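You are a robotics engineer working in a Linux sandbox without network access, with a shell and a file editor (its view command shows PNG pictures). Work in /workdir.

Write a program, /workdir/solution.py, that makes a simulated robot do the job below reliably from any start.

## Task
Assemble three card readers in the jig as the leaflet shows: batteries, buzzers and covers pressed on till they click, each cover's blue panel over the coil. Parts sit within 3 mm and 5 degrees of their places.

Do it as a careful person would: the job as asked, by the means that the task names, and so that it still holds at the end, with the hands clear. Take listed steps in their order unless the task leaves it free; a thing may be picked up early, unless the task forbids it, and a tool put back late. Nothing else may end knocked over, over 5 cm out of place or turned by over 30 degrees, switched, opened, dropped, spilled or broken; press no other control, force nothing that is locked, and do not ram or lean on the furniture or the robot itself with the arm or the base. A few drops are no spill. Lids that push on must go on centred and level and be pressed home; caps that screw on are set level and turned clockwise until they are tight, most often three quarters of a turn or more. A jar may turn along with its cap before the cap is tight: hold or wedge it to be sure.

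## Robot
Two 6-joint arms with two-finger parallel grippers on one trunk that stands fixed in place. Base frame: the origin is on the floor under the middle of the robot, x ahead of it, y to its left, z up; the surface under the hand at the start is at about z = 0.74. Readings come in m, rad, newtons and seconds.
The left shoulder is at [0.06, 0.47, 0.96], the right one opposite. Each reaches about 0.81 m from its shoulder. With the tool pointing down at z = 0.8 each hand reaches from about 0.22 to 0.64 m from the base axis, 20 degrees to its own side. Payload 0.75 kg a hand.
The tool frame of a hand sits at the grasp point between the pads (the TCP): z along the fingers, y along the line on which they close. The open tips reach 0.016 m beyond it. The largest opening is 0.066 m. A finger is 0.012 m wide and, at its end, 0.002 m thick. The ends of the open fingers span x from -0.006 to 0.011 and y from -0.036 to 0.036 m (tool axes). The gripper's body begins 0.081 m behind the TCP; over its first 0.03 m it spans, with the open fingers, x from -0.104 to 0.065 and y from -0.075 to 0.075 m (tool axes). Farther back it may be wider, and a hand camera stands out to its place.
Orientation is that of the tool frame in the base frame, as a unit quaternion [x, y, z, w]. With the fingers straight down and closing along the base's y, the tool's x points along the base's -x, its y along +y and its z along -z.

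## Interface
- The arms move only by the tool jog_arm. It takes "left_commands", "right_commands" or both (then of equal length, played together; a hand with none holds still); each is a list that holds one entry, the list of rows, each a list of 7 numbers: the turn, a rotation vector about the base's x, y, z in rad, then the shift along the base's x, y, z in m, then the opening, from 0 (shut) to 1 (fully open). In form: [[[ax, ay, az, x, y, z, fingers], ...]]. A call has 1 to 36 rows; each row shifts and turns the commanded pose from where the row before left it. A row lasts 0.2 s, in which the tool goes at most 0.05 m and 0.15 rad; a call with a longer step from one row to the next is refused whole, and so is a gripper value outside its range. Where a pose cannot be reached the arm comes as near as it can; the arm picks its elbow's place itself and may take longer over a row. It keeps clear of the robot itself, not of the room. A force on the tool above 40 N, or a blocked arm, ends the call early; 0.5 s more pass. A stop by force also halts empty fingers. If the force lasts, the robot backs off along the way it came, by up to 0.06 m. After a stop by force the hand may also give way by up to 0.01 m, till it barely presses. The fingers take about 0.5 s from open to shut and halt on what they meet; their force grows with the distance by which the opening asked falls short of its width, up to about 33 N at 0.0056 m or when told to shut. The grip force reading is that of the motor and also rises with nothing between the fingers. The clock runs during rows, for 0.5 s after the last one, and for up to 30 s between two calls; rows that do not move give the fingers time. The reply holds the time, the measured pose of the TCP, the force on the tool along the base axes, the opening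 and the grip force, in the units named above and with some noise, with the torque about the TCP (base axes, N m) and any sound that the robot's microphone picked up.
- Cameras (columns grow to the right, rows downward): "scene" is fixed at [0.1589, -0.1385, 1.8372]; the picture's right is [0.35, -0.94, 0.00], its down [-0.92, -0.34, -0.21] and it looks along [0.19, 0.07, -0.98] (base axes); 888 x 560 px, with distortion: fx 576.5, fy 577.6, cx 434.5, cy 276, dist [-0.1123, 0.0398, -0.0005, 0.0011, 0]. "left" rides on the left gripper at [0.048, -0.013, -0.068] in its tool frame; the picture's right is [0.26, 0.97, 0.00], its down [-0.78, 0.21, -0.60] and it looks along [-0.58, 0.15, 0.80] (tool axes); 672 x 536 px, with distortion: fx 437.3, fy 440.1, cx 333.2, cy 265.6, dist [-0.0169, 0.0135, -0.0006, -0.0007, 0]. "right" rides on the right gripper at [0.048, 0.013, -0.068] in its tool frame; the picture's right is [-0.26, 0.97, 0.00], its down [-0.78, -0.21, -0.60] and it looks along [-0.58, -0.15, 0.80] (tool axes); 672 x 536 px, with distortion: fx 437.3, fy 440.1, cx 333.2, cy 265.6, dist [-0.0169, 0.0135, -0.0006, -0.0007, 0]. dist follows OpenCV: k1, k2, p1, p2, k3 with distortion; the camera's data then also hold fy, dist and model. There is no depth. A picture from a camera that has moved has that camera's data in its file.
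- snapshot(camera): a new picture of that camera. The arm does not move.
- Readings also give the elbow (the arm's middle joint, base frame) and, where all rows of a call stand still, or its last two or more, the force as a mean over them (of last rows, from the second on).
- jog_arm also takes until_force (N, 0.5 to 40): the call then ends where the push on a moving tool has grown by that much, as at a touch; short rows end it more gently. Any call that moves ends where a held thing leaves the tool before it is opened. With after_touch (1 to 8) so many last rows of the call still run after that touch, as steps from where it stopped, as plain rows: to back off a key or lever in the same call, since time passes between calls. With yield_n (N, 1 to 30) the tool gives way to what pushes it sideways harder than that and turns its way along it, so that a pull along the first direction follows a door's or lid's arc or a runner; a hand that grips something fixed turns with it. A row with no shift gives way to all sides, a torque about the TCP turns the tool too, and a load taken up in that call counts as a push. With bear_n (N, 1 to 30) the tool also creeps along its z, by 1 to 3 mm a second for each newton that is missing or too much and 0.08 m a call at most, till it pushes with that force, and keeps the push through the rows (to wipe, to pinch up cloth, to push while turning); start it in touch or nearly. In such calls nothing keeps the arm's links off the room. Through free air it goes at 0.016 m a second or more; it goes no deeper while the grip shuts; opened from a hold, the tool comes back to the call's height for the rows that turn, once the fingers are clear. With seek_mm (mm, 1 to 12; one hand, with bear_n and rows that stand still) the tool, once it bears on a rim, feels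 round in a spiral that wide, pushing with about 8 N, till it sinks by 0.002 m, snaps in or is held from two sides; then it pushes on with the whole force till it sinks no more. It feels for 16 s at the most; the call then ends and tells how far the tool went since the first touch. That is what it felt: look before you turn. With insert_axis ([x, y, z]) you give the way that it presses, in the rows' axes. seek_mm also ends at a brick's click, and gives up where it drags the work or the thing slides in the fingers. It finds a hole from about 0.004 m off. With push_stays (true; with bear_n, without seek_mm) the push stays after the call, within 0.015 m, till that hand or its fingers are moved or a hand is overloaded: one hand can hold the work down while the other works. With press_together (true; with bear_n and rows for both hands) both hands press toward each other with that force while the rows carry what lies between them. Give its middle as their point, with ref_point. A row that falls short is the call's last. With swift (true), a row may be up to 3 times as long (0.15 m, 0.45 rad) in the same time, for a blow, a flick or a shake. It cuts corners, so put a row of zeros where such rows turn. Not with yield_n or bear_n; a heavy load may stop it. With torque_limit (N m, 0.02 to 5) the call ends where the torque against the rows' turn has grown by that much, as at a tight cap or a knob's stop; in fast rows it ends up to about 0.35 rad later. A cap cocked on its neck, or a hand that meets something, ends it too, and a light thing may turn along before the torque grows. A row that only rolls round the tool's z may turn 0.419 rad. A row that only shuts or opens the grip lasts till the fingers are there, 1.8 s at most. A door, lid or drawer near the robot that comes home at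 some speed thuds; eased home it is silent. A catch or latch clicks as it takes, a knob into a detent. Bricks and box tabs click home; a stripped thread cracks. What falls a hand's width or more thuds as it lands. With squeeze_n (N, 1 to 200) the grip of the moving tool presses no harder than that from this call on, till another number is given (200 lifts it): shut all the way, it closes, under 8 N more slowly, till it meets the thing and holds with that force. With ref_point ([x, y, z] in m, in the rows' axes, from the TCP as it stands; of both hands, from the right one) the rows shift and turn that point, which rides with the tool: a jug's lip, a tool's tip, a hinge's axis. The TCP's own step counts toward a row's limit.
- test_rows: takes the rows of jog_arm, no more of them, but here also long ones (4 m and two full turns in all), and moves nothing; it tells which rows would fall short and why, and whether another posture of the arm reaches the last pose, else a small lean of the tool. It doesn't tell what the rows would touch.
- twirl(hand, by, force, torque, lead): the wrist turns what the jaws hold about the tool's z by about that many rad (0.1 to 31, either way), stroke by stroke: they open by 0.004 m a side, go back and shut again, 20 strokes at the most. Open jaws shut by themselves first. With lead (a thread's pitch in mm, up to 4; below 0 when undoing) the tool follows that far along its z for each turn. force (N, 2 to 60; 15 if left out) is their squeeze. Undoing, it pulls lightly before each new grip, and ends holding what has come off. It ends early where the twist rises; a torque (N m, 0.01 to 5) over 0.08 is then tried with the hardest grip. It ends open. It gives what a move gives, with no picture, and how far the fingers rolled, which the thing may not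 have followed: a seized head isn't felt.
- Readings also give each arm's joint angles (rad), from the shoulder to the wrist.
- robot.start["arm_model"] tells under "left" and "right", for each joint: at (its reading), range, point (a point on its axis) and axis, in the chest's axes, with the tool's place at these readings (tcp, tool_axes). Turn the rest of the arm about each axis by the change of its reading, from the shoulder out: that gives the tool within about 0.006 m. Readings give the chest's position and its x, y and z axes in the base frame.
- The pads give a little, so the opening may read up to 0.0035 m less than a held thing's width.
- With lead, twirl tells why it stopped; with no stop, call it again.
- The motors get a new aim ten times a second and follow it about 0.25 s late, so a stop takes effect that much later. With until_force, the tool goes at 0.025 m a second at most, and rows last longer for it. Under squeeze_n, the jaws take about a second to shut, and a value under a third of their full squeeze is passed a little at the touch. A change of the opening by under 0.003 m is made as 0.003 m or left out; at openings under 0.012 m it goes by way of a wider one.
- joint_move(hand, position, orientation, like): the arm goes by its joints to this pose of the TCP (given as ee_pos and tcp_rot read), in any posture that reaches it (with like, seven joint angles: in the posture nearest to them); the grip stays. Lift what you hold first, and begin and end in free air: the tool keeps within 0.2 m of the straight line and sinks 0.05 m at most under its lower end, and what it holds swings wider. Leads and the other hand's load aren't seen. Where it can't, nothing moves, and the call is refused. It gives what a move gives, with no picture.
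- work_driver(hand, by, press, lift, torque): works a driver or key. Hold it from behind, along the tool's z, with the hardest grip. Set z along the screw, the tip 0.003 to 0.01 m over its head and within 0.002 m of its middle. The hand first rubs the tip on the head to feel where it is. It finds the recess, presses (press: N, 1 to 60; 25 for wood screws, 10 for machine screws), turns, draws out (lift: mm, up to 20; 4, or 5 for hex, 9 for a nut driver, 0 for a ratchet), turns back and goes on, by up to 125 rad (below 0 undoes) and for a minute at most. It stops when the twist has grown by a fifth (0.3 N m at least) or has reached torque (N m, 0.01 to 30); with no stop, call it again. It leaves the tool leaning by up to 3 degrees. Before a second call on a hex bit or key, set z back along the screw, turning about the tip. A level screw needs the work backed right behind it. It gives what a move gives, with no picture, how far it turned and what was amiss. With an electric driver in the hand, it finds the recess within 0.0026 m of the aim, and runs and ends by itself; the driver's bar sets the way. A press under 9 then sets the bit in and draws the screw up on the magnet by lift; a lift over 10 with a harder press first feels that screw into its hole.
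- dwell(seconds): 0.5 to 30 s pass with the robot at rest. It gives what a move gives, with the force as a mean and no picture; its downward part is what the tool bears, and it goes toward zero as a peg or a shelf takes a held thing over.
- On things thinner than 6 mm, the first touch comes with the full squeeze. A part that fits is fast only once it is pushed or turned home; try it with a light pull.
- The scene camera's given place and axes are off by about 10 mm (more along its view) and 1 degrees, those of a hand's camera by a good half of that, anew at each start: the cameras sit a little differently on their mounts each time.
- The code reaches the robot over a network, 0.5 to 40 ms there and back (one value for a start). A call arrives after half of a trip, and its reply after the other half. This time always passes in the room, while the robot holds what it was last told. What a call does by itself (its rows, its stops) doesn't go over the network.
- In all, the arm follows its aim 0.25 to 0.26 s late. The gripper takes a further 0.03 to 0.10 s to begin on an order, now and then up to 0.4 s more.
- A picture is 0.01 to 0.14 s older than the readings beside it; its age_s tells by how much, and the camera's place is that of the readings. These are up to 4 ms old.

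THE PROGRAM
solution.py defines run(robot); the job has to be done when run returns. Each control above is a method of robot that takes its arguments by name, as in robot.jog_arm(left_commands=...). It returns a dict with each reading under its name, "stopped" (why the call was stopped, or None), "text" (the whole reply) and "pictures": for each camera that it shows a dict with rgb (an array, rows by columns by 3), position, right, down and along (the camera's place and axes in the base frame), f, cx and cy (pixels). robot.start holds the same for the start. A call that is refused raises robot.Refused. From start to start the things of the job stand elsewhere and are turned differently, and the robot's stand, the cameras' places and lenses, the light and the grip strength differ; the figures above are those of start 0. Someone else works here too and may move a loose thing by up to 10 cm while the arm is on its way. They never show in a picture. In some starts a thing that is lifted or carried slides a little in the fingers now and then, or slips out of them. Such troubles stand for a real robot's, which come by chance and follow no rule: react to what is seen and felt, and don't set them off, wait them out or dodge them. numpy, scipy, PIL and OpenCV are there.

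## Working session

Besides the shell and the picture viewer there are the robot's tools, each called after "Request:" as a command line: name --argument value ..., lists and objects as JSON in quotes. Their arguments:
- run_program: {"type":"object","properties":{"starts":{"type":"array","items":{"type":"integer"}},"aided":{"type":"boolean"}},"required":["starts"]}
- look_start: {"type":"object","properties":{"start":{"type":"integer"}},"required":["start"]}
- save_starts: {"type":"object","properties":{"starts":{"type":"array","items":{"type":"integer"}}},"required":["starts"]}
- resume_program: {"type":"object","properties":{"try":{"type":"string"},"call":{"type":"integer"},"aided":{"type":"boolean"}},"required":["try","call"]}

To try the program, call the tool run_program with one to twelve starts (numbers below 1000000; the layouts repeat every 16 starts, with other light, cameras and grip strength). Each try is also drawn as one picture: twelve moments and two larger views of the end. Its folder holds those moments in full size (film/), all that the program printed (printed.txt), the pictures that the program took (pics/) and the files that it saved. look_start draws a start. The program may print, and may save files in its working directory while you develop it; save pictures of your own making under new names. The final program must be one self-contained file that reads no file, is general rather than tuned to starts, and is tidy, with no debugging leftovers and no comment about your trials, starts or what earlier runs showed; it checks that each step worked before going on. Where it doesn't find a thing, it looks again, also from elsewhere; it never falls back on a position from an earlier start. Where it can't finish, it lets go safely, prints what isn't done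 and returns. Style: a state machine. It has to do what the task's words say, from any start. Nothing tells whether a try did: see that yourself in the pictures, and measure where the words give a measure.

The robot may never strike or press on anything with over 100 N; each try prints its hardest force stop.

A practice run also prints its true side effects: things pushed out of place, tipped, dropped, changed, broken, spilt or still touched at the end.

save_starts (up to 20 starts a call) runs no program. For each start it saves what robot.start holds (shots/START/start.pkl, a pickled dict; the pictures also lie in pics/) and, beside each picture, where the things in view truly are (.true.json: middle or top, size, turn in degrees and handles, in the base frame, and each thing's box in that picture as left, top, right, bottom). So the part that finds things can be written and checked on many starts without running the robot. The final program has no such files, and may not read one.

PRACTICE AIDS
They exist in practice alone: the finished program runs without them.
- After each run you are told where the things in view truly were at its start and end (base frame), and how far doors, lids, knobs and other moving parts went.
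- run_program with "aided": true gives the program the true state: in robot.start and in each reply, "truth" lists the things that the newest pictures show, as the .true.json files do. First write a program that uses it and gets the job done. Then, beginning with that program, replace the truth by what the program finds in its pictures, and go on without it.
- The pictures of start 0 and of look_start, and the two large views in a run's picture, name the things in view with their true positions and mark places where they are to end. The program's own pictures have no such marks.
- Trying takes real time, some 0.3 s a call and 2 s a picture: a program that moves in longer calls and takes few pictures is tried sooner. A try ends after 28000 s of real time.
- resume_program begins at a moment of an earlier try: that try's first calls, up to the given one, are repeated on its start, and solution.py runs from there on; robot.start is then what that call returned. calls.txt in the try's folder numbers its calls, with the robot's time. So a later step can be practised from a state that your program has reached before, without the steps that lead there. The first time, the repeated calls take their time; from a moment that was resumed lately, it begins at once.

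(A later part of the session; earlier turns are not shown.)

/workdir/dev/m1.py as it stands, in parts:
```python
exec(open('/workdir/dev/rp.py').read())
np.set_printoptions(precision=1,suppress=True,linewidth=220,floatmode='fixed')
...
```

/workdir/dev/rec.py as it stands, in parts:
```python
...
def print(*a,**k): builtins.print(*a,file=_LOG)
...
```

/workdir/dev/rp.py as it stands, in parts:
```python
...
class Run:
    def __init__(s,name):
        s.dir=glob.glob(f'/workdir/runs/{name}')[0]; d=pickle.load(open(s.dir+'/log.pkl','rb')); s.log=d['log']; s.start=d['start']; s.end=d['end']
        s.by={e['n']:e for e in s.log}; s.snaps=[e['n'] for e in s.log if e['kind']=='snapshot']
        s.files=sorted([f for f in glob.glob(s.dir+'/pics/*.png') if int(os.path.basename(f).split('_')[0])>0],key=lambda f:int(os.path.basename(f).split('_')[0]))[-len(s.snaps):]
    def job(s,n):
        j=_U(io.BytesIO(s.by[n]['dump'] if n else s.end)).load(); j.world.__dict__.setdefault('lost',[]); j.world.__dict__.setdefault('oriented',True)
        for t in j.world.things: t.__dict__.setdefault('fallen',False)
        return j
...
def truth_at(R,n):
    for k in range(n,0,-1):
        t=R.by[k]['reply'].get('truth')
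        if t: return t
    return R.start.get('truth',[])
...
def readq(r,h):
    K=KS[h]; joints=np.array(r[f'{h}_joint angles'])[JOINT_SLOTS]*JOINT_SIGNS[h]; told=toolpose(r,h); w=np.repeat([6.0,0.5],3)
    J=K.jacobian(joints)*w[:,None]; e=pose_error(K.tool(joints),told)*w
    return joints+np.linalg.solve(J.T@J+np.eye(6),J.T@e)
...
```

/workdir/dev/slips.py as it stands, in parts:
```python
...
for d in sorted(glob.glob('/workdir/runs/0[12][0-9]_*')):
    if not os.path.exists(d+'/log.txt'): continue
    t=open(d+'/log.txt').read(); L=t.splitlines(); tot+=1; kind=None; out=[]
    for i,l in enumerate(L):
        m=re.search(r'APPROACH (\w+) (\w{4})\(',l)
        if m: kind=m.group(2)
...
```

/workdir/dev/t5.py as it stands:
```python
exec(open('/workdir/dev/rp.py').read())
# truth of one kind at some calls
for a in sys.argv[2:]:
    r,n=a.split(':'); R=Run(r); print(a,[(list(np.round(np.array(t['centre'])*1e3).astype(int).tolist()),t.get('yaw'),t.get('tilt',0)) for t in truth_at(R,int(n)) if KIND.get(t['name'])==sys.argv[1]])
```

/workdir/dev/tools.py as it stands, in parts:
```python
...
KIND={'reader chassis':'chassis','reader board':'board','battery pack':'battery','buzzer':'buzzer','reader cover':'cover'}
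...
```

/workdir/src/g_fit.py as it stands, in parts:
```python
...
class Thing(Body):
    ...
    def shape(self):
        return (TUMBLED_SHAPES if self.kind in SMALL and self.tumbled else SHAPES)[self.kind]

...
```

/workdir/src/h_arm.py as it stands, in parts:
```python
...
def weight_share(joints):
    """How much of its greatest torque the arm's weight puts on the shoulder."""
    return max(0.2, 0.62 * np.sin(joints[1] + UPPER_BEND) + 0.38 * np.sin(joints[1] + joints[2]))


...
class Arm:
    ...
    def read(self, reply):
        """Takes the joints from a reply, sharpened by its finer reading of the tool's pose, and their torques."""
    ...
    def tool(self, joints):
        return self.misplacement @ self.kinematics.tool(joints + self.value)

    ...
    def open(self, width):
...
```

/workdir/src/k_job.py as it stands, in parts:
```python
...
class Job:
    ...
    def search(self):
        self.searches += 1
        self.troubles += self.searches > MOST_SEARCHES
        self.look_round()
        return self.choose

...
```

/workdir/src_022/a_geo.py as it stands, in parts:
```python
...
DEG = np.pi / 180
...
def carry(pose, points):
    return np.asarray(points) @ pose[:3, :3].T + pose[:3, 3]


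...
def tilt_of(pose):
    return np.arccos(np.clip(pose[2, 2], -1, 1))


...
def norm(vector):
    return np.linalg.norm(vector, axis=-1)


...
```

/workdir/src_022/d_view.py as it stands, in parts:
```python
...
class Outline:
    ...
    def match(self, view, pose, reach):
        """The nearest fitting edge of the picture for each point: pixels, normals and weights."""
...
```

```bash
cd /workdir && cat > dev/m2.py <<'EOF'
exec(open('/workdir/dev/rp.py').read())
import re
rows=[]
for d in sorted(sum([glob.glob('/workdir/runs/'+p) for p in sys.argv[1:]],[])):
    name=os.path.basename(d)
    if not os.path.exists(d+'/log.pkl'): continue
    R=Run(name); L=open(d+'/log.txt').read().splitlines()
    heads=[(i,int(m.group(1)),m.group(2),m.group(3)) for i,l in enumerate(L) for m in [re.match(r'\[#(\d+) \S+ \S+\] (\w+) ?(.*)',l)] if m]
    app=''
    for (i,n,s,x),(i2,n2,s2,_) in zip(heads,heads[1:]):
        if s=='APPROACH': app=x
        if s not in('INSERT','GRIP') or not app: continue
        h=app.split()[0]; kind=app.split()[1][:4]
        es=[R.by[k] for k in range(n+1,n2+1) if k in R.by and R.by[k]['kind']=='jog_arm']
        if not es: continue
        e=min(es,key=lambda e:e['reply'][h+'_ee_pos'][2]); q=readq(e['reply'],h)
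        body=L[i+1:i2]; lows=[l for l in body if l.startswith('    lower')]; lines=sum(l.startswith('    line') for l in body)
        if not lows: continue
        num=lambda l:np.array(l[l.index('[')+1:l.index(']')].split(),float)
        rises=sum(1 for l in lows if float(re.search(r'h(-?[\d.]+)',l).group(1))>4.6)
        rows.append((name,n,s,kind,q,len(es),lines,num(lows[-1]),rises,s2))
pickle.dump(rows,open('/tmp/m2.pkl','wb'))
for S in('GRIP','INSERT'):
    r=[x for x in rows if x[2]==S]; q=np.array([x[4] for x in r]); c=np.array([x[5] for x in r]); e=np.array([norm(x[7][:2]) for x in r]); m=np.array([x[8] for x in r])
    print(S,len(r))
    for nm,v,bins in(('elbow',q[:,2],[0,.55,.65,.75,.9,1.1,1.4,1.8,2.2,3]),('shoulder',q[:,1],[-2,0,.3,.6,.9,1.0,1.1,1.15,1.3]),('wrist',q[:,4],[0,.6,.9,1.2,1.5,1.8,2.3])):
        for a,b in zip(bins,bins[1:]):
            k=(v>=a)&(v<b)
            if k.any(): print('  %s %.2f-%.2f n%d calls %.1f p90 %.0f err %.1f p90 %.1f max %.1f stalls %d'%(nm,a,b,k.sum(),c[k].mean(),np.percentile(c[k],90),e[k].mean(),np.percentile(e[k],90),e[k].max(),(m[k]>0).sum()))
for x in rows:
    if x[8] or x[5]>38 or norm(x[7][:2])>3.5: print(x[0],x[1],x[2],x[3],np.round(x[4],2).tolist(),'calls',x[5],'stalls',x[8],x[7][:3],x[9])
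EOF
export OMP_NUM_THREADS=1 OPENBLAS_NUM_THREADS=1; python3 dev/m2.py '023*' '024*' '022*' 2>&1 | sed -E 's/ +/ /g; s/\[ /[/g'
```

```text
GRIP 703
 elbow 0.55-0.65 n1 calls 13.0 p90 13 err 1.0 p90 1.0 max 1.0 stalls 0
 elbow 0.65-0.75 n5 calls 10.8 p90 14 err 1.8 p90 2.5 max 2.6 stalls 0
 elbow 0.75-0.90 n60 calls 13.7 p90 19 err 1.9 p90 3.3 max 5.2 stalls 0
 elbow 0.90-1.10 n82 calls 13.4 p90 18 err 1.7 p90 3.0 max 4.5 stalls 0
 elbow 1.10-1.40 n145 calls 13.8 p90 18 err 1.4 p90 2.8 max 3.7 stalls 0
 elbow 1.40-1.80 n231 calls 13.9 p90 18 err 1.1 p90 2.3 max 5.4 stalls 0
 elbow 1.80-2.20 n148 calls 14.9 p90 18 err 1.0 p90 2.2 max 5.9 stalls 2
 elbow 2.20-3.00 n31 calls 18.0 p90 25 err 1.7 p90 3.0 max 4.6 stalls 0
 shoulder 0.00-0.30 n4 calls 17.0 p90 22 err 2.2 p90 3.6 max 3.9 stalls 0
 shoulder 0.30-0.60 n177 calls 15.1 p90 20 err 1.1 p90 2.3 max 5.9 stalls 2
 shoulder 0.60-0.90 n334 calls 14.0 p90 18 err 1.2 p90 2.4 max 5.4 stalls 0
 shoulder 0.90-1.00 n79 calls 13.5 p90 18 err 1.6 p90 2.8 max 3.6 stalls 0
 shoulder 1.00-1.10 n87 calls 13.3 p90 18 err 1.8 p90 3.0 max 4.5 stalls 0
 shoulder 1.10-1.15 n15 calls 14.9 p90 19 err 2.3 p90 3.6 max 5.2 stalls 0
 shoulder 1.15-1.30 n7 calls 14.7 p90 22 err 2.0 p90 3.4 max 3.6 stalls 0
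 wrist 0.00-0.60 n76 calls 16.7 p90 25 err 1.8 p90 3.8 max 5.9 stalls 1
 wrist 0.60-0.90 n297 calls 14.5 p90 18 err 1.1 p90 2.3 max 5.2 stalls 1
 wrist 0.90-1.20 n260 calls 13.3 p90 18 err 1.4 p90 2.6 max 5.4 stalls 0
 wrist 1.20-1.50 n59 calls 13.1 p90 18 err 1.5 p90 2.9 max 4.5 stalls 0
 wrist 1.50-1.80 n8 calls 12.6 p90 16 err 2.3 p90 3.2 max 3.3 stalls 0
 wrist 1.80-2.30 n3 calls 13.7 p90 14 err 2.5 p90 3.4 max 3.4 stalls 0
INSERT 508
 elbow 0.00-0.55 n1 calls 94.0 p90 94 err 6.5 p90 6.5 max 6.5 stalls 1
 elbow 0.55-0.65 n13 calls 21.9 p90 24 err 0.8 p90 1.5 max 1.7 stalls 1
 elbow 0.65-0.75 n32 calls 20.4 p90 28 err 0.8 p90 1.1 max 2.6 stalls 3
 elbow 0.75-0.90 n190 calls 20.1 p90 25 err 0.8 p90 1.4 max 3.5 stalls 16
 elbow 0.90-1.10 n144 calls 18.9 p90 25 err 0.7 p90 1.2 max 2.1 stalls 6
 elbow 1.10-1.40 n105 calls 18.9 p90 23 err 0.8 p90 1.4 max 2.1 stalls 4
 elbow 1.40-1.80 n22 calls 18.7 p90 24 err 0.5 p90 0.9 max 1.2 stalls 1
 elbow 1.80-2.20 n1 calls 16.0 p90 16 err 1.1 p90 1.1 max 1.1 stalls 0
 shoulder 0.30-0.60 n1 calls 16.0 p90 16 err 1.1 p90 1.1 max 1.1 stalls 0
 shoulder 0.60-0.90 n130 calls 19.2 p90 24 err 0.7 p90 1.3 max 2.1 stalls 6
 shoulder 0.90-1.00 n161 calls 18.7 p90 25 err 0.8 p90 1.3 max 2.1 stalls 8
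 shoulder 1.00-1.10 n170 calls 20.0 p90 25 err 0.8 p90 1.4 max 3.5 stalls 13
 shoulder 1.10-1.15 n24 calls 21.2 p90 27 err 0.9 p90 1.1 max 2.6 stalls 1
 shoulder 1.15-1.30 n22 calls 25.0 p90 38 err 0.8 p90 1.0 max 6.5 stalls 4
 wrist 0.00-0.60 n4 calls 21.2 p90 27 err 0.7 p90 1.0 max 1.1 stalls 0
 wrist 0.60-0.90 n51 calls 24.2 p90 37 err 0.9 p90 1.3 max 3.5 stalls 9
 wrist 0.90-1.20 n373 calls 19.0 p90 25 err 0.8 p90 1.4 max 2.6 stalls 17
 wrist 1.20-1.50 n80 calls 19.7 p90 24 err 0.8 p90 1.4 max 6.5 stalls 6
022_start112 155 INSERT chas [0.62, 0.94, 0.99, 0.05, 1.23, -2.52] calls 19 stalls 1 [0.3 -0.1 -8.6] INSPECT
022_start113 135 GRIP chas [-0.48, 0.53, 2.12, 1.57, 0.34, 1.11] calls 33 stalls 0 [-4.4 1.7 -0.1] BRING
022_start113 845 INSERT cove [-0.78, 1.01, 0.83, 0.1, 1.16, 2.32] calls 39 stalls 1 [-0.9 0.2 -2.6] INSPECT
022_start115 281 GRIP boar [1.16, 1.09, 0.86, -0.1, 0.63, 0.22] calls 16 stalls 0 [1.5 3.2 0.4] BRING
022_start115 300 INSERT boar [0.82, 0.87, 1.25, -0.63, 0.73, 1.28] calls 55 stalls 2 [-0.3 -1. -1.9] INSPECT
022_start117 614 GRIP buzz [0.55, 0.89, 1.26, -0.5, 0.56, 0.93] calls 14 stalls 0 [2.9 2.1 -0.2] BRING
022_start118 644 GRIP cove [0.52, 0.45, 2.02, -0.68, 0.69, 0.15] calls 9 stalls 1 [0.6 -0.9 -15.7] RECOVER
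022_start118 665 GRIP cove [0.5, 0.41, 2.09, -0.74, 0.58, 0.19] calls 10 stalls 1 [0.2 -0.7 -16. ] RECOVER
022_start118 897 INSERT cove [0.98, 0.97, 0.9, -0.34, 1.07, -2.05] calls 36 stalls 3 [-0.8 -0.5 -16.7] INSPECT
022_start119 164 GRIP chas [1.0, 1.12, 0.85, -0.4, 0.68, -2.33] calls 19 stalls 0 [1.9 3. 0.3] BRING
022_start120 857 GRIP cove [0.45, 0.86, 1.24, -0.07, 0.94, -0.11] calls 11 stalls 0 [3.1 2.1 1.5] BRING
022_start121 224 INSERT boar [-0.8, 1.04, 0.82, 0.24, 1.07, 2.24] calls 27 stalls 1 [1.1 -1.8 -3.3] INSPECT
022_start121 907 GRIP buzz [0.48, 0.29, 2.38, 0.02, 0.55, 0.28] calls 25 stalls 0 [3.5 1.8 0.1] BRING
022_start122 582 INSERT buzz [-0.73, 0.98, 0.92, -0.2, 1.44, 2.22] calls 29 stalls 1 [-0.6 1.3 -1.8] INSPECT
022_start123 49 GRIP chas [1.04, 0.91, 1.15, -0.03, 1.08, -0.49] calls 16 stalls 0 [1.4 3.3 0.1] BRING
022_start123 97 GRIP chas [1.04, 1.12, 0.9, 0.64, 0.64, 2.11] calls 18 stalls 0 [0.5 3.6 0.4] BRING
022_start123 265 GRIP boar [-0.78, 0.81, 1.31, -0.05, 1.05, -0.83] calls 11 stalls 0 [2.5 -2.5 -0.1] BRING
023_start124 180 GRIP chas [1.02, 0.68, 1.62, 0.01, 0.97, -0.25] calls 15 stalls 0 [2.5 4.8 -0.4] BRING
023_start124 506 GRIP buzz [0.35, 0.7, 1.57, 0.04, 0.91, -0.65] calls 13 stalls 0 [3.7 -1.5 2.3] BRING
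023_start124 696 GRIP cove [0.09, 0.32, 2.34, 0.0, 0.59, -0.22] calls 28 stalls 0 [4.3 0.6 0.6] BRING
023_start125 285 INSERT boar [0.64, 0.95, 0.97, -0.03, 1.13, -2.46] calls 32 stalls 1 [-1.5 -0.5 -2. ] INSPECT
023_start125 613 INSERT buzz [0.83, 1.02, 0.88, 0.25, 0.83, 2.55] calls 65 stalls 2 [-0. -0.2 -1.4] INSPECT
023_start127 56 GRIP chas [-0.52, 0.58, 2.0, 1.39, 0.3, 1.31] calls 32 stalls 0 [-4.9 3.2 0.3] BRING
023_start127 633 INSERT buzz [-0.7, 0.85, 1.19, -0.37, 0.81, 0.76] calls 27 stalls 1 [-0.7 1.1 -1.7] INSPECT
023_start128 307 GRIP boar [0.88, 1.02, 1.0, 0.51, 1.26, 1.23] calls 18 stalls 0 [2.4 3.8 1.2] BRING
023_start129 144 GRIP chas [-0.71, 0.57, 2.12, 1.56, 0.5, 0.77] calls 27 stalls 0 [-1.4 3.6 -0.3] BRING
023_start129 317 GRIP boar [0.87, 0.79, 1.47, 0.45, 0.6, 2.03] calls 21 stalls 0 [3. 4. 0.4] BRING
023_start129 541 INSERT buzz [0.85, 0.96, 0.95, -0.14, 1.09, -2.55] calls 37 stalls 1 [0. 0.5 -1.2] INSPECT
023_start130 585 INSERT cove [0.85, 1.01, 0.88, -0.33, 1.05, -2.06] calls 20 stalls 1 [0. 1.3 -6.3] INSPECT
023_start132 44 INSERT chas [-0.95, 1.09, 0.88, 0.71, 0.76, 1.83] calls 65 stalls 3 [0.3 -1.9 -8.4] INSPECT
023_start132 214 INSERT chas [-0.96, 1.09, 0.87, 0.71, 0.78, 1.82] calls 47 stalls 3 [-0.5 -0.2 -5.8] INSPECT
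023_start132 346 INSERT chas [-0.96, 1.08, 0.89, 0.72, 0.76, 1.81] calls 59 stalls 3 [0.2 -1.1 -5.2] INSPECT
023_start132 668 GRIP chas [0.82, 0.81, 1.36, 0.11, 0.86, 2.39] calls 17 stalls 0 [2. 2.9 0.9] BRING
023_start132 824 INSERT chas [0.87, 1.05, 0.85, -0.6, 0.9, -1.95] calls 34 stalls 9 [-2.4 -2.6 -23.2] INSPECT
023_start133 744 INSERT cove [0.89, 1.17, 0.55, -0.27, 1.17, 1.0] calls 62 stalls 1 [-0.2 0. -2. ] INSPECT
023_start134 674 INSERT cove [0.63, 0.71, 1.42, -0.0, 1.01, 0.64] calls 17 stalls 1 [-0.5 -0.2 -4.8] INSPECT
023_start134 719 GRIP cove [0.61, 0.31, 2.37, -0.67, 0.38, 1.25] calls 25 stalls 0 [-3.9 -2.5 -0.8] BRING
024_start136 629 INSERT cove [1.14, 1.19, 0.65, -0.78, 1.05, -1.76] calls 39 stalls 1 [0.1 0.5 -2.8] INSPECT
024_start138 260 INSERT boar [-0.94, 1.12, 0.65, 0.36, 1.25, -1.03] calls 56 stalls 2 [2.2 -1.4 2.2] RECOVER
024_start139 108 GRIP chas [-0.6, 0.99, 1.2, 0.91, 0.39, -1.12] calls 13 stalls 0 [2.9 -2.2 0.5] BRING
024_start139 788 INSERT cove [0.65, 0.97, 0.93, -0.16, 1.11, -2.41] calls 43 stalls 1 [-1.1 -0.5 -2.8] INSPECT
024_start140 111 GRIP chas [0.97, 1.12, 0.85, 0.35, 0.65, 2.62] calls 19 stalls 0 [3.2 4.1 0.4] BRING
024_start141 256 INSERT boar [-0.79, 1.02, 0.87, 0.24, 1.02, 2.2] calls 46 stalls 1 [0.3 -0.5 -2.1] INSPECT
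024_start141 592 INSERT buzz [0.66, 0.81, 1.23, 0.02, 1.07, 0.43] calls 50 stalls 1 [-0.7 -0.5 -1.5] INSPECT
024_start141 960 INSERT cove [-0.81, 1.03, 0.82, 0.19, 1.16, 2.23] calls 43 stalls 2 [0.6 -0.6 -4.6] INSPECT
024_start142 305 GRIP boar [1.22, 1.16, 0.78, -0.82, 1.06, -1.65] calls 16 stalls 0 [0.8 3.5 0.3] BRING
024_start142 402 INSERT boar [-0.9, 1.17, 0.71, 0.78, 0.82, -1.36] calls 26 stalls 1 [-0.1 0. -1.1] INSPECT
024_start142 591 INSERT buzz [0.56, 0.89, 1.09, -0.07, 1.18, 0.52] calls 60 stalls 2 [0.2 0.7 -1.8] INSPECT
024_start142 778 INSERT cove [0.56, 1.0, 0.88, -0.1, 1.25, 0.54] calls 48 stalls 1 [-0.4 0.5 -2.5] INSPECT
024_start143 146 GRIP chas [-0.52, 0.58, 2.01, 1.38, 0.31, 1.32] calls 31 stalls 0 [-3.2 2.2 -0.2] BRING
024_start143 488 INSERT buzz [0.66, 0.81, 1.24, 0.02, 1.06, 0.6] calls 31 stalls 1 [-0.1 -0.1 -1.9] INSPECT
024_start143 686 INSERT cove [0.83, 1.03, 0.83, -0.2, 1.1, -2.29] calls 25 stalls 1 [-0.4 -0.3 -2.6] INSPECT
024_start144 208 INSERT boar [-0.82, 1.2, 0.49, 0.27, 1.27, 2.28] calls 94 stalls 3 [-4.1 5.1 -6.9] INSPECT
024_start144 671 INSERT buzz [0.74, 1.0, 0.86, 0.1, 1.24, 2.55] calls 39 stalls 1 [0.1 -0.1 -1.4] INSPECT
024_start144 845 INSERT cove [0.81, 1.04, 0.82, -0.19, 1.11, 0.89] calls 66 stalls 2 [-1.5 -0.3 -2.3] INSPECT
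024_start145 524 INSERT buzz [0.97, 1.06, 0.81, -0.28, 0.88, -2.62] calls 37 stalls 1 [-0.5 0.1 -1.4] INSPECT
```

```bash
cd /workdir && ./pl 024_start138 | sed -n 189,260p | cut -c1-150; export OMP_NUM_THREADS=1; python3 dev/t5.py board 024_start138:262 024_start138:290 024_start138:300 024_start138:315 024_start138:322 024_start138:328;  python3 dev/t5.py chassis 024_start138:262 024_start138:322
```

```text
[#241 312s] APPROACH left boar(315,171) pitch 20 -> nest 1 cost 0.7
 look #243 l: boar q0.85 s1
[#243 315s] GRIP 
 line [0.4 0.5 -2.4 0.1 -0.1 -0.3]
 lower 3 h-0.2 [-0.4 0.8 0.2 0.0 -0.2 -0.0]
 lower 1 h-0.5 [-0.1 -0.1 0.5 -0.2 -0.2 -0.2]
 lower 6 h0.1 [-1.0 1.0 -0.1 -0.5 -0.3 -0.3]
 open 0.0 -> 40.8
 line [0.8 0.2 -2.4 0.3 -0.1 0.0]
 held #259 q0.66 n675 s34 [0.2 0.5 2.2 0.0 -6.4 -0.2]
 look #259 l: boar q0.66 s34
[#259 328s] BRING 
[#260 332s] INSERT 
 look #261 l: leaf q1.00 s1, jig q0.87 s2, boar q0.87 s1
 line [2.4 -2.8 5.4 -0.3 -0.3 -0.2]
 lower 1 h0.4 [1.4 -2.7 -0.4 -0.2 -0.3 -0.3]
 line [1.9 -3.5 6.5 -0.6 -0.3 -0.2]
 lower 1 h-1.0 [2.4 -2.8 1.0 -0.7 -0.4 -0.2]
 line [3.1 -1.7 4.4 -0.2 -0.6 0.1]
 lower 1 h-1.5 [0.7 -2.1 1.5 -0.1 -0.4 0.1]
 look #269 l: jig q0.94 s1, leaf q1.00 s1, boar q0.81 s0
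 line [2.2 -4.0 6.5 -0.7 -0.6 -0.2]
 lower 1 h0.1 [1.4 -2.5 -0.1 -0.7 -0.5 -0.2]
 line [2.7 -4.3 5.1 -0.6 -0.3 -0.3]
 lower 1 h-1.3 [2.2 -3.4 1.3 -0.6 -0.2 -0.3]
 line [4.3 -4.0 7.6 -0.7 -0.7 -0.2]
 lower 3 h1.0 [1.9 -3.0 -1.2 -0.6 -0.5 0.0]
 line [2.5 -3.3 2.9 -0.2 -0.3 -0.1]
 lower 1 h-3.6 [1.8 -2.6 3.6 -0.4 -0.4 0.0]
 line [2.1 -2.0 2.2 -0.2 -0.5 -0.1]
 lower 1 h-3.5 [2.0 -2.7 3.5 -0.4 -0.6 -0.0]
 lower 3 h7.9 [1.0 -1.5 -7.9 -0.3 -0.4 0.1]
 look #286 l: jig q0.97 s0, leaf q1.00 s1, boar q0.83 s0
 line [1.0 -0.8 -0.6 -0.1 -0.2 -0.0]
 look #288 l: jig q0.88 s0, leaf q1.00 s1, boar q0.87 s0
 line [0.7 -2.9 2.2 -0.3 -0.3 -0.2]
 lower 1 h-1.7 [1.1 -2.7 1.7 -0.4 -0.4 -0.2]
 line [1.5 -2.0 2.5 -0.3 -0.4 -0.0]
 lower 1 h-0.0 [1.2 -1.8 0.0 -0.3 -0.4 0.0]
 look #294 l: jig q0.89 s0, leaf q1.00 s0, boar q0.88 s0
 line [2.1 -3.4 2.5 -0.4 -0.3 -0.3]
 lower 1 h-3.8 [2.3 -3.8 3.8 -0.7 -0.5 -0.3]
 line [2.2 -2.4 3.2 -0.3 -0.3 -0.3]
 lower 1 h-3.4 [2.0 -2.6 3.4 -0.5 -0.5 -0.2]
 line [1.7 -2.3 4.4 -0.4 -0.4 -0.1]
 lower 1 h-2.2 [1.6 -2.6 2.2 -0.6 -0.5 -0.1]
 line [3.3 -3.1 1.8 -0.3 -0.5 0.2]
 lower 1 h-3.6 [2.4 -2.4 3.6 -0.4 -0.6 0.2]
 line [3.1 -3.5 5.4 -0.5 -0.6 -0.3]
 lower 1 h-1.2 [1.5 -1.5 1.2 -0.5 -0.4 -0.1]
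 lower 2 h7.3 [1.1 -1.3 -7.5 -0.5 0.1 0.1]
 look #308 l: jig q0.93 s0, leaf q1.00 s1, boar q0.80 s0
 line [1.0 -1.2 0.8 -0.1 -0.3 0.0]
 look #310 l: jig q0.85 s0, leaf q1.00 s0, boar q0.85 s0
 line [3.6 -3.0 6.6 -0.5 -0.7 -0.1]
 lower 1 h-0.3 [2.3 -3.7 0.3 -0.7 -0.8 -0.1]
 line [3.2 -2.0 4.2 -0.3 -0.6 -0.2]
 lower 1 h-0.7 [1.1 -2.4 0.7 -0.3 -0.5 -0.2]
 look #316 l: jig q0.95 s0, leaf q1.00 s1, boar q0.88 s0
 line [4.0 -2.3 6.6 -0.6 -0.8 -0.3]
 lower 1 h0.8 [1.0 -2.4 -0.8 -0.3 -0.6 -0.3]
 line [1.5 -2.5 4.0 0.0 -0.4 -0.1]
 lower 1 h-3.5 [1.3 -1.6 3.5 0.1 -0.4 -0.2]
 line [1.1 -2.6 5.6 -0.7 -0.7 -0.2]
 lower 2 h-2.2 [2.2 -1.4 2.2 -0.5 -0.6 -0.3]
 #324 stopped in row 5 (left hand): the held thing left the tool; the commanded pose is now the measured one ['stopped in row 5 (left hand): the held 
insert: the left arm was stopped: stopped in row 5 (left hand): the held thing left the tool; the commanded pose is now the measured one
[#324 397s] RECOVER 
 forget boar(481,13)
 unseen #329 chas(460,9)
 look #329 l: leaf q0.99 s3, jig q0.92 s4, boar q0.83 s0
[#329 402s] APPROACH left boar(316,325) pitch -10 -> spot [310.0 -80.0] cost 6.1
024_start138:262 [([313, 326, 756], -93.0, 0), ([480, 100, 774], -90.0, 0), ([478, 12, 786], -90.0, 4)]
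024_start138:290 [([313, 326, 756], -93.0, 0), ([480, 100, 774], -90.0, 0), ([479, 13, 786], -90.0, 4)]
024_start138:300 [([313, 326, 756], -93.0, 0), ([480, 100, 774], -90.0, 0), ([479, 13, 781], -90.0, 3)]
024_start138:315 [([313, 326, 756], -93.0, 0), ([480, 100, 774], -90.0, 0), ([480, 13, 785], -90.0, 4)]
024_start138:322 [([313, 326, 756], -93.0, 0), ([480, 100, 774], -90.0, 0), ([480, 12, 783], -90.0, 4)]
024_start138:328 [([313, 326, 756], -93.0, 0), ([480, 100, 774], -90.0, 0), ([459, 33, 775], 105.0, 179)]
024_start138:262 [([458, 10, 766], -90.0, 0), ([458, -80, 766], -90.0, 0), ([457, 100, 766], -90.0, 0)]
024_start138:322 [([458, 11, 766], -90.0, 0), ([458, -80, 766], -90.0, 0), ([457, 100, 766], -90.0, 0)]
```

```bash
cd /workdir && grep -h "held #" runs/02[234]*/log.txt | awk '{print $5}' | tr -d s | sort -n | awk '{a[NR]=$1} END{print NR, a[int(NR*.5)], a[int(NR*.9)], a[int(NR*.97)], a[int(NR*.99)], a[NR]}'; grep -E "held #.* s(1[5-9]|[2-9][0-9]|[0-9]{3}) " runs/02[234]*/log.txt | sed -E 's/ +/ /g; s/runs.//; s/.log.txt//' | head -50; grep -n "def draw" -A22 dev/tools.py; cat src/g_fit.py
```

```text
747 0 5 17 25 98
022_start112: held #194 q0.83 n438 s24 [ 0.1 1.0 1.7 0.5 -5.3 -0.3]
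022_start113: held #649 q0.93 n366 s98 [-2.7 -0.1 0.4 -0.3 11.5 -0.2]
022_start114: held #239 q0.83 n381 s17 [-0.1 2.4 1.6 0.1 -3.8 0.1]
022_start115: held #234 q0.68 n650 s17 [ 0.1 1.2 1.9 0.4 -4.4 0.2]
022_start116: held #244 q0.74 n428 s24 [ 0.2 0.1 1.3 0.2 -5.5 -0.0]
022_start117: held #199 q0.60 n643 s28 [ 0.2 -0.1 1.8 0.2 -5.9 -0.2]
022_start117: held #246 q0.69 n692 s27 [ 0.4 2.9 3.3 -0.1 -4.1 -1.3]
022_start118: held #213 q0.74 n612 s35 [ 0.2 0.1 2.1 -0.4 -6.6 -0.2]
022_start119: held #296 q0.64 n658 s18 [ 0.1 0.4 1.4 -0.3 -4.7 -0.1]
022_start119: held #357 q0.71 n534 s19 [ 0.1 0.3 1.7 0.2 -4.8 0.3]
022_start120: held #218 q0.69 n650 s21 [ 0.1 1.3 1.6 0.4 -5.0 0.1]
022_start121: held #122 q0.59 n1820 s16 [-0.4 -0.4 -0.2 -0.2 4.6 0.8]
022_start123: held #278 q0.68 n551 s20 [-0.2 0.1 1.7 -0.2 4.8 0.3]
023_start124: held #332 q0.73 n574 s17 [ 0.1 0.3 1.3 0.5 -4.6 -0.2]
023_start125: held #848 q0.99 n464 s21 [-1.1 -0.8 -0.3 0.4 5.3 -0.4]
023_start126: held #320 q0.61 n609 s21 [ 0.3 -0.2 1.7 0.2 -5.2 0.2]
023_start127: held #90 q0.50 n1288 s18 [ 0.1 1.4 0.4 0.3 -4.7 0.6]
023_start129: held #135 q0.56 n1193 s17 [ 0.4 1.1 0.5 1.0 -4.7 0.5]
023_start131: held #277 q0.65 n699 s17 [ 0.0 1.9 0.8 0.8 -4.4 0.6]
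023_start131: held #754 q0.96 n381 s18 [-1.1 0.8 0.0 0.2 4.8 -0.1]
023_start132: held #535 q0.59 n1764 s17 [-0.5 0.7 -0.3 0.5 4.8 0.3]
023_start132: held #607 q0.59 n1699 s20 [-0.6 0.1 -0.2 0.1 5.2 0.2]
023_start133: held #249 q0.66 n638 s16 [ 0.1 1.8 3.1 0.1 -2.9 0.7]
023_start134: held #746 q0.99 n667 s23 [-1.4 0.7 0.8 0.2 5.6 -0.1]
023_start135: held #257 q0.58 n637 s17 [ 0.2 0.0 1.4 -0.1 -4.5 -0.2]
024_start132: held #247 q0.75 n475 s40 [ 0.2 0.2 2.1 0.1 -7.0 -0.1]
024_start137: held #142 q0.67 n1810 s19 [-0.5 -0.7 -0.2 -0.2 5.1 0.2]
024_start138: held #129 q0.68 n2308 s15 [-0.5 0.4 0.3 -0.6 4.6 -0.0]
024_start138: held #259 q0.66 n675 s34 [ 0.2 0.5 2.2 0.0 -6.4 -0.2]
024_start139: held #49 q0.63 n1902 s15 [-0.7 0.6 -0.3 0.7 4.4 0.8]
024_start139: held #123 q0.60 n2519 s15 [ 0.5 0.2 -0.3 0.7 -4.5 -0.1]
024_start139: held #289 q0.66 n555 s25 [ 0.1 -0.2 1.4 -0.6 -5.5 0.1]
024_start141: held #922 q0.97 n456 s21 [-1.3 -0.0 0.1 -0.0 5.3 -0.1]
024_start142: held #323 q0.84 n530 s35 [ 0.2 1.7 2.2 0.4 -6.2 0.3]
024_start144: held #207 q0.88 n399 s17 [ 0.2 1.0 2.3 0.3 -4.1 0.1]
024_start146: held #242 q0.90 n427 s35 [ 0.1 0.3 2.2 0.4 -6.5 -0.1]
8:def draw(view,items,f=2,crop=None,flip=True):
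9-    """items: list of (pixels, colour)"""
10-    im=cv2.resize(view.rgb[:,:,::-1],None,fx=f,fy=f,interpolation=cv2.INTER_CUBIC)
11-    for px,col in items:
12-        for p in (px+0.5)*f-0.5:
13-            if np.all(np.abs(p)<5000): cv2.circle(im,(int(round(p[0]*16)),int(round(p[1]*16))),14,col,-1,cv2.LINE_AA,4)
14-    if crop is not None:
15-        x0,y0,x1,y1=(np.array(crop)*f).astype(int); im=im[max(y0,0):y1,max(x0,0):x1]
16-    return np.ascontiguousarray(im[::-1,::-1]) if flip else im
17-def grid(ims,cols,out,w=None):
18-    if w: ims=[cv2.resize(i,(w,int(i.shape[0]*w/i.shape[1])),interpolation=cv2.INTER_AREA) for i in ims]
19-    H=max(i.shape[0] for i in ims); W=max(i.shape[1] for i in ims)
20-    ims=[np.pad(i,((0,H-i.shape[0]),(0,W-i.shape[1]),(0,0))) for i in ims]
21-    while len(ims)%cols: ims.append(ims[0]*0)
22-    cv2.imwrite('/workdir/v/'+out,np.vstack([np.hstack(ims[i:i+cols]) for i in range(0,len(ims),cols)]))
23-def ortho(view,pose,z,x0,x1,y0,y1,s=10,ticks=5):
24-    """rectified picture of plane z (mm) of the shape frame; pose = shape in camera"""
25-    X,Y=np.meshgrid(np.arange(x0*s,x1*s)/s,np.arange(y1*s,y0*s,-1)/s)
26-    px=view.pixels(carry(pose,np.stack([X,Y,np.full_like(X,z)],-1)*MM))
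27-    im=cv2.remap(view.rgb[:,:,::-1],px.astype(np.float32),None,cv2.INTER_CUBIC)
28-    for x in range(int(np.ceil(x0/ticks))*ticks,x1,ticks):
29-        for y in range(int(np.ceil(y0/ticks))*ticks,y1,ticks):
30-            cv2.circle(im,((x-x0)*s,(y1-y)*s),1,(0,0,255),-1)


EDGE_NOISE = 1.2
SHAPE_ERROR = spread_of(0.15, 0.15)
RANDOM = np.random.default_rng(0)


class Fit:
    """A shape's pose in the camera's frame, fitted to a picture's edges under a prior about `expected`."""

    def __init__(self, view, shape, others, start, expected, prior, reaches, open_air=False):
        pose, outline, stiffness = start, None, np.linalg.inv(prior)
        for number, reach in enumerate(reaches):
            if number % 2 == 0:
                outline = Outline(view, [(shape, pose)] + others, 0)
            found, normals, weight = outline.match(view, pose, reach)
            counted = outline.open_air if open_air else np.ones(len(weight), bool)
            for _ in range(4):
                miss, rates = edge_terms(view, pose, outline.points, found, normals)
                trust = counted * weight / (1 + (miss / (0.3 * reach)) ** 2) ** 1.5 / EDGE_NOISE ** 2
                self.information, away = rates.T @ (rates * trust[:, None]), six_of(inv(expected) @ pose)
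                self.pull = self.information @ away - rates.T @ (trust * miss)
                pose = pose @ step(np.linalg.solve(self.information + stiffness, self.pull) - away)
        self.pose, self.count = pose, counted.sum()
        self.surprise = away @ stiffness @ away
        tolerance = np.maximum(EDGE_NOISE, 0.3 * MM * view.focal[0] / carry(pose, outline.points)[:, 2])
        plain = counted * np.minimum(norm(outline.change) / 40, 1)
        self.quality = plain[(np.abs(miss) < tolerance) & (weight > 0.1)].sum() / max(plain.sum(), 1)
        self.merit = self.quality * min(1, self.count / 25) - 0.003 * self.surprise


def likely_starts(view, outline, pose, prior, rates, spread):
    """Searches the prior by sampling for poses at which the outline meets many edges."""
    reach = int(min(3.5 * spread + 4, 110))
    response = outline.responses(view, pose, reach)[2]
    response = np.minimum(response / np.clip(0.22 * norm(outline.change), 4, 25)[:, None], 1).astype(np.float32)
    root, rows = np.linalg.cholesky(prior), np.arange(len(rates))
    samples, moves = 1.3 * RANDOM.normal(size=(2500, 6)), rates @ root
    for scale in (0.4, 0.2, 0.1, 0.05):
        width = max(1, min(round(0.6 * scale * spread), 8))
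        soft = cv2.blur(cv2.dilate(response, np.ones((1, 2 * width + 1), np.uint8)), (2 * width + 1, 1))
        columns = np.clip(np.round(samples @ moves.T).astype(int) + reach + 1, 0, 2 * reach + 2)
        scores = soft[rows, columns].mean(1) - 0.003 * (samples ** 2).sum(1)
        elite = samples[np.argsort(-scores)[:40]]
        samples = np.vstack([elite, np.repeat(elite, 25, 0) + scale * RANDOM.normal(size=(1000, 6))])
    distinct = []
    for sample in elite:
        if all(np.abs(moves @ (sample - other)).mean() > 3 for other in distinct):
            distinct.append(sample)
    return [pose @ step(root @ sample) for sample in distinct[:2]]


def fit_shape(view, shape, others, expected, prior):
    """The best fit of a shape near its expected pose, or None if too little of it shows."""
    outline = Outline(view, [(shape, expected)] + others, 0, pitch=9 if shape.radius > 0.03 else 5)
    if len(outline.points) < 8:
        return None
    pixels, normals, _ = outline.responses(view, expected, 0)
    rates = edge_terms(view, expected, outline.points, pixels, normals)[1]
    spread = np.sqrt(np.percentile(((rates @ prior) * rates).sum(1), 80))
    fits = [Fit(view, shape, others, expected, expected, prior, (np.clip(round(2 * spread), 4, 9), 4, 3))]
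    if spread > 2 or fits[0].quality < 0.55:
        reaches = (10, 6, 4, 3, 3) if spread > 8 else (5, 4, 3)
        fits += [Fit(view, shape, others, start, expected, prior, reaches)
                 for start in likely_starts(view, outline, expected, prior, rates, max(spread, 2))]
    return max(fits, key=lambda fit: fit.merit)


def colour_check(view, shape, others, pose):
    """The share of a shape that should show in a picture, and how well the colours there agree with it."""
    corners = carry(pose, np.vstack(shape.corners))
    flat = np.clip(corners[:, :2] / np.maximum(corners[:, 2:], 0.02), -1.3, 1.3)
    grid = np.meshgrid(*np.linspace(flat.min(0), flat.max(0), 24).T)
    rays = np.c_[grid[0].ravel(), grid[1].ravel(), np.ones(24 * 24)]
    depth, paint = first_hits([(shape, pose)], rays)[:2]
    pixels = view.pixels(rays)
    shown = (depth < first_hits(others, rays)[0]) & view.inside(pixels, 2)
    if shown.sum() < 4:
        return 0.0, 0.0
    columns, rows = np.round(pixels[shown]).astype(int).T
    agreement, worst = np.zeros(len(rows)), 1.0
    for name, classes in LOOKS_LIKE.items():
        painted = paint[shown] == PAINT_INDEX[name]
        agreement += painted * sum(view.chances[c][rows, columns] for c in classes)
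        if painted.mean() > 0.15:
            worst = min(worst, agreement[painted].mean())
    return shown.sum() / np.isfinite(depth).sum(), min(agreement.mean(), worst + 0.35)


def fit_fingers(view, shape, given):
    """The tool's pose in the camera's frame, from the dark outline of the open fingers."""
    light = cv2.GaussianBlur(view.rgb.max(2).astype(np.float32), (0, 0), 1.5)
    dark = np.clip((0.5 * np.percentile(light, 70) - light) / 15, -1, 1)[:400:4, ::4]

    def cover(pose):
        mask = fill_shape(np.zeros(dark.shape, np.uint8), shape, pose, lambda points: view.pixels(points) / 4)
        return dark[mask > 0].sum()

    pose = given
    for stride, counts in ((5 * MM, (3, 3, 6)), (2 * MM, (2, 2, 3))):
        shifts = np.stack(np.meshgrid(*(np.arange(-n, n + 1) for n in counts)), -1).reshape(-1, 3) * stride
        pose = max((shifted(pose, shift) for shift in shifts), key=cover)
    pose = Fit(view, shape, [], pose, pose, np.diag(spread_of(8, 0.05) ** 2), (20, 12, 8, 6), open_air=True).pose
    return Fit(view, shape, [], pose, given, np.diag(spread_of(10, 0.5) ** 2), (6, 4, 3, 3), open_air=True)


# ------------------------------------------------------------------ belief

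def variance(spread):
    """A covariance from six standard deviations, or the covariance that is given."""
    return np.diag(spread ** 2) if spread.ndim == 1 else spread


class Belief:
    """A Kalman filter over the joints' offsets, the cameras' mounts and the poses of all things."""

    def __init__(self):
        self.members, self.covariance = [], np.zeros((0, 0))

    def slot(self, member):
        return 6 * self.members.index(member) + np.arange(6)

    def reset(self, member, spread):
        if member not in self.members:
            self.members.append(member)
            self.covariance = np.pad(self.covariance, (0, 6))
        slot = self.slot(member)
        self.covariance[slot] = self.covariance[:, slot] = 0
        self.loosen(member, spread)

    def loosen(self, member, spread):
        slot = self.slot(member)
        self.covariance[np.ix_(slot, slot)] += variance(spread)

    def forget(self, member):
        slot = self.slot(member)
        self.covariance = np.delete(np.delete(self.covariance, slot, 0), slot, 1)
        self.members.remove(member)

    def matrix(self, rates):
        matrix = np.zeros((6, len(self.covariance)))
        for member, block in rates:
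            matrix[:, self.slot(member)] += block
        return matrix

    def doubt(self, rates):
        matrix = self.matrix(rates)
        return matrix @ self.covariance @ matrix.T

    def fuse(self, rates, information, pull, floor=SHAPE_ERROR):
        """Takes in a measurement of a pose that depends on the members by `rates`."""
        soften = np.linalg.inv(np.eye(6) + information * floor ** 2)
        information, pull, matrix = soften @ information, soften @ pull, self.matrix(rates)
        link = self.covariance @ matrix.T
        gain = link @ np.linalg.inv(np.eye(6) + information @ matrix @ link)
        self.covariance -= gain @ information @ link.T
        self.covariance = (self.covariance + self.covariance.T) / 2
        for member, change in zip(self.members, (gain @ pull).reshape(-1, 6)):
            member.value = member.value + change if member.value.ndim == 1 else member.value @ step(change)


class Body:
    """A frame whose pose in its parent's frame the belief keeps up to date."""

    def __init__(self, belief, pose, spread, parent=None):
        self.belief = belief
        self.put(pose, spread, parent)

    def put(self, pose, spread, parent=None):
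        self.parent, self.value = parent, pose if parent is None else inv(parent.pose) @ pose
        self.belief.reset(self, spread)

    @property
    def pose(self):
        return self.value if self.parent is None else self.parent.pose @ self.value

    def links(self, pose):
        """How a frame that rides with this one steps, for a step of each member that carries it."""
        own = [(self, adjoint(inv(pose) @ self.pose))]
        return own if self.parent is None else own + self.parent.links(pose)


class Thing(Body):
    """The jig or a part. Its parent is the arm that holds it or the thing that it sits in, if any."""

    def __init__(self, belief, kind, pose, spread):
        super().__init__(belief, pose, spread)
        self.kind, self.failures, self.fallen = kind, 0, False

    @property
    def tumbled(self):
        return self.pose[2, 2] < np.cos(45 * DEG)

    @property
    def shape(self):
        return (TUMBLED_SHAPES if self.kind in SMALL and self.tumbled else SHAPES)[self.kind]

    @property
    def middle(self):
        return carry(self.pose, self.shape.middle)

    @property
    def doubt(self):
        slot = self.belief.slot(self)[:2]
        return np.sqrt(self.belief.covariance[slot, slot].max())

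    @property
    def level(self):
        return tilt_of(self.pose) < 8 * DEG

    @property
    def loose(self):
        return self.parent is None and self.kind not in ('jig', 'leaflet')
```

```bash
cd /workdir && cat > dev/m3.py <<'EOF'
exec(open('/workdir/dev/rp.py').read())
import re
np.set_printoptions(precision=1,suppress=True,linewidth=220,floatmode='fixed')
for d in sorted(sum([glob.glob('/workdir/runs/'+p) for p in sys.argv[2:]],[])):
    name=os.path.basename(d)
    if not os.path.exists(d+'/log.pkl'): continue
    R=Run(name); L=open(d+'/log.txt').read().splitlines()
    for i,l in enumerate(L):
        m=re.match(r'    held #(\d+) q(\S+) n\d+ s(\d+) (.*)',l)
        if not m or sys.argv[1][:4] not in L[i+1][:26]: continue
        n=int(m.group(1)); nx=[s for s in R.snaps if s>n]
        if not nx: continue
        out=[]
        for s in (n,nx[0]):
            j=R.job(nx[0]); arm=j.move.arm
            if not arm.held: break
            q=readq([R.by[k] for k in range(s,0,-1) if R.by[k]['kind']!='snapshot'][0]['reply'],arm.name); P=arm.tool(q)@arm.held.value
            T=[t for t in truth_at(R,s) if KIND.get(t['name'])==sys.argv[1]]
            t=min(T,key=lambda t:norm(np.array(t['centre'])-carry(P,arm.held.shape.middle)))
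            out.append('est %.0f true %s'%(tilt_of(P)/DEG,t.get('tilt',0)))
        print(name[4:],n,arm.name[0],'q',m.group(2),'s',m.group(3),re.sub(' +',' ',m.group(4)),out)
EOF
export OMP_NUM_THREADS=1 OPENBLAS_NUM_THREADS=1; python3 dev/m3.py board '024*' 2>&1 | sed -E 's/ +/ /g; s/\[ /[/g'
```

```text
start132 247 l q 0.75 s 40 [0.2 0.2 2.1 0.1 -7.0 -0.1] ['est 7 true 7', 'est 3 true 3']
start132 291 l q 0.68 s 0 [-0.1 0.3 0.1 0.3 0.3 0.2] ['est 0 true 1', 'est 0 true 1']
start132 320 r q 0.76 s 0 [0.2 -0.0 -0.1 0.6 -0.5 -0.2] ['est 1 true 1', 'est 0 true 1']
start132 362 l q 0.75 s 0 [-0.0 -0.1 -0.0 -0.2 -0.2 0.1] ['est 1 true 1', 'est 0 true 1']
start132 392 r q 0.78 s 1 [0.2 1.2 0.1 0.5 -0.3 -0.1] ['est 0 true 0', 'est 0 true 0']
start136 152 l q 0.67 s 0 [-0.0 -0.4 -0.3 -0.6 0.2 0.2] ['est 1 true 1', 'est 0 true 1']
start136 188 l q 0.72 s 3 [-0.0 -0.5 0.5 -0.5 2.0 -0.1] ['est 2 true 2', 'est 1 true 1']
start136 229 l q 0.77 s 4 [0.1 0.8 0.4 0.4 -2.1 -0.1] ['est 2 true 2', 'est 0 true 0']
start136 256 r q 0.80 s 0 [0.0 -0.4 0.2 0.4 0.0 -0.2] ['est 0 true 0', 'est 0 true 0']
start137 215 l q 0.73 s 9 [-0.2 -0.5 0.9 -0.3 3.3 -0.0] ['est 4 true 4', 'est 0 true 1']
start137 256 l q 0.70 s 0 [-0.1 -0.2 -0.1 -0.2 -0.3 0.0] ['est 1 true 0', 'est 0 true 0']
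start137 285 r q 0.64 s 0 [-0.0 0.2 0.0 -0.4 -0.1 0.1] ['est 1 true 0', 'est 0 true 0']
start137 322 l q 0.70 s 1 [-0.0 0.5 -0.0 -0.0 -1.2 0.2] ['est 1 true 1', 'est 0 true 0']
start137 351 r q 0.76 s 0 [0.0 -0.3 -0.1 -0.4 -0.2 -0.1] ['est 1 true 0', 'est 0 true 1']
start138 215 l q 0.67 s 13 [-0.1 0.3 1.0 -0.4 4.1 0.0] ['est 4 true 4', 'est 2 true 3']
start138 259 l q 0.66 s 34 [0.2 0.5 2.2 0.0 -6.4 -0.2] ['est 7 true 7', 'est 3 true 4']
start138 348 l q 0.81 s 0 [0.1 0.2 -0.1 0.1 -0.5 -0.1] ['est 1 true 1', 'est 1 true 1']
start138 377 r q 0.74 s 0 [-0.0 0.3 0.0 0.0 -0.4 0.0] ['est 1 true 0', 'est 0 true 1']
start139 289 r q 0.66 s 25 [0.1 -0.2 1.4 -0.6 -5.5 0.1] ['est 6 true 8', 'est 3 true 5']
start139 324 l q 0.87 s 1 [0.0 0.0 -0.2 0.6 -0.7 -0.0] ['est 1 true 0', 'est 0 true 0']
start139 351 r q 0.65 s 0 [0.1 -0.1 0.1 -0.3 -0.2 0.1] ['est 1 true 1', 'est 0 true 1']
start139 391 l q 0.66 s 2 [-0.2 -0.9 -0.1 -0.3 1.5 0.3] ['est 2 true 3', 'est 0 true 2']
start139 421 r q 0.81 s 3 [0.1 1.6 0.4 -0.1 1.0 -0.1] ['est 1 true 2', 'est 1 true 1']
start140 257 r q 0.72 s 1 [-0.4 0.2 -0.0 0.1 -0.6 -0.1] ['est 2 true 1', 'est 0 true 1']
start140 295 l q 0.67 s 8 [0.1 0.3 0.7 0.3 -3.2 0.6] ['est 3 true 4', 'est 0 true 1']
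start140 337 l q 0.72 s 4 [0.1 0.1 -0.1 -0.6 -2.3 0.2] ['est 3 true 2', 'est 0 true 1']
start140 366 r q 0.61 s 0 [0.2 0.4 -0.1 0.2 -0.5 -0.0] ['est 1 true 0', 'est 0 true 1']
start141 255 l q 0.82 s 6 [-0.2 0.0 0.9 0.1 2.7 0.1] ['est 3 true 5', 'est 0 true 2']
start141 324 l q 0.76 s 0 [-0.0 -0.1 -0.2 -0.3 0.5 0.2] ['est 1 true 1', 'est 0 true 0']
start141 355 r q 0.62 s 0 [0.1 0.2 0.2 -0.5 -0.4 -0.1] ['est 0 true 0', 'est 1 true 1']
start141 391 l q 0.77 s 0 [0.0 0.1 -0.1 -0.1 -0.2 0.2] ['est 0 true 0', 'est 0 true 0']
start141 423 r q 0.79 s 0 [0.1 0.1 -0.1 -0.1 -0.2 -0.1] ['est 0 true 0', 'est 0 true 1']
start142 248 l q 0.78 s 1 [-0.0 0.3 -0.1 0.6 -1.3 0.1] ['est 1 true 1', 'est 0 true 0']
start142 276 r q 0.54 s 1 [0.2 0.2 0.2 0.5 -0.6 0.1] ['est 1 true 0', 'est 0 true 1']
start142 323 r q 0.84 s 35 [0.2 1.7 2.2 0.4 -6.2 0.3] ['est 7 true 8', 'est 6 true 7']
start142 371 l q 0.69 s 11 [0.1 0.7 0.6 0.1 -3.7 -0.1] ['est 3 true 3', 'est 0 true 0']
start142 401 l q 0.72 s 3 [-0.0 1.6 0.1 0.2 1.0 -0.3] ['est 1 true 1', 'est 6 true 6']
start143 216 l q 0.83 s 5 [-0.0 0.5 0.2 -0.0 -2.5 -0.2] ['est 3 true 2', 'est 0 true 1']
start143 255 l q 0.79 s 1 [-0.1 -0.2 -0.5 -1.0 0.0 0.2] ['est 1 true 0', 'est 0 true 1']
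start143 282 r q 0.71 s 1 [0.1 0.7 0.2 -0.2 -0.4 -0.3] ['est 1 true 0', 'est 0 true 1']
start143 314 l q 0.76 s 3 [0.0 -0.1 -0.1 0.0 -1.9 0.0] ['est 2 true 2', 'est 0 true 1']
start143 341 r q 0.92 s 0 [0.1 -0.1 -0.1 -0.5 -0.4 -0.1] ['est 1 true 0', 'est 0 true 0']
start144 207 l q 0.88 s 17 [0.2 1.0 2.3 0.3 -4.1 0.1] ['est 4 true 4', 'est 1 true 1']
start144 332 l q 0.74 s 1 [-0.0 0.2 -0.1 0.1 0.9 -1.0] ['est 2 true 2', 'est 1 true 1']
start144 371 l q 0.68 s 8 [-0.2 -0.4 0.6 0.0 3.1 -0.1] ['est 3 true 4', 'est 0 true 1']
start144 397 r q 0.62 s 0 [0.0 0.0 0.0 -0.4 0.1 -0.1] ['est 1 true 0', 'est 0 true 1']
start144 440 l q 0.73 s 1 [-0.1 -0.0 0.3 -0.2 1.2 0.1] ['est 1 true 2', 'est 0 true 1']
start144 470 r q 0.87 s 1 [0.1 0.8 0.2 0.5 -0.9 -0.1] ['est 1 true 0', 'est 1 true 1']
start145 173 l q 0.77 s 7 [0.0 1.0 0.4 -0.4 -2.9 0.3] ['est 3 true 2', 'est 0 true 1']
start145 220 l q 0.90 s 4 [-0.0 0.6 0.6 0.2 -2.2 0.1] ['est 2 true 2', 'est 1 true 1']
start145 254 l q 0.80 s 0 [-0.0 0.0 -0.3 0.2 -0.3 -0.0] ['est 0 true 0', 'est 0 true 0']
start145 286 r q 0.70 s 0 [0.1 0.3 0.0 0.3 0.0 -0.3] ['est 0 true 0', 'est 1 true 1']
start146 201 l q 0.65 s 1 [-0.1 0.5 -0.4 -0.6 -0.3 0.1] ['est 1 true 0', 'est 1 true 1']
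start146 242 l q 0.90 s 35 [0.1 0.3 2.2 0.4 -6.5 -0.1] ['est 6 true 7', 'est 3 true 3']
start146 280 l q 0.73 s 3 [0.0 1.0 0.4 -0.0 -1.6 -0.1] ['est 1 true 2', 'est 0 true 0']
start146 316 r q 0.78 s 1 [0.1 0.9 0.4 0.3 0.1 -0.4] ['est 1 true 1', 'est 0 true 0']
```

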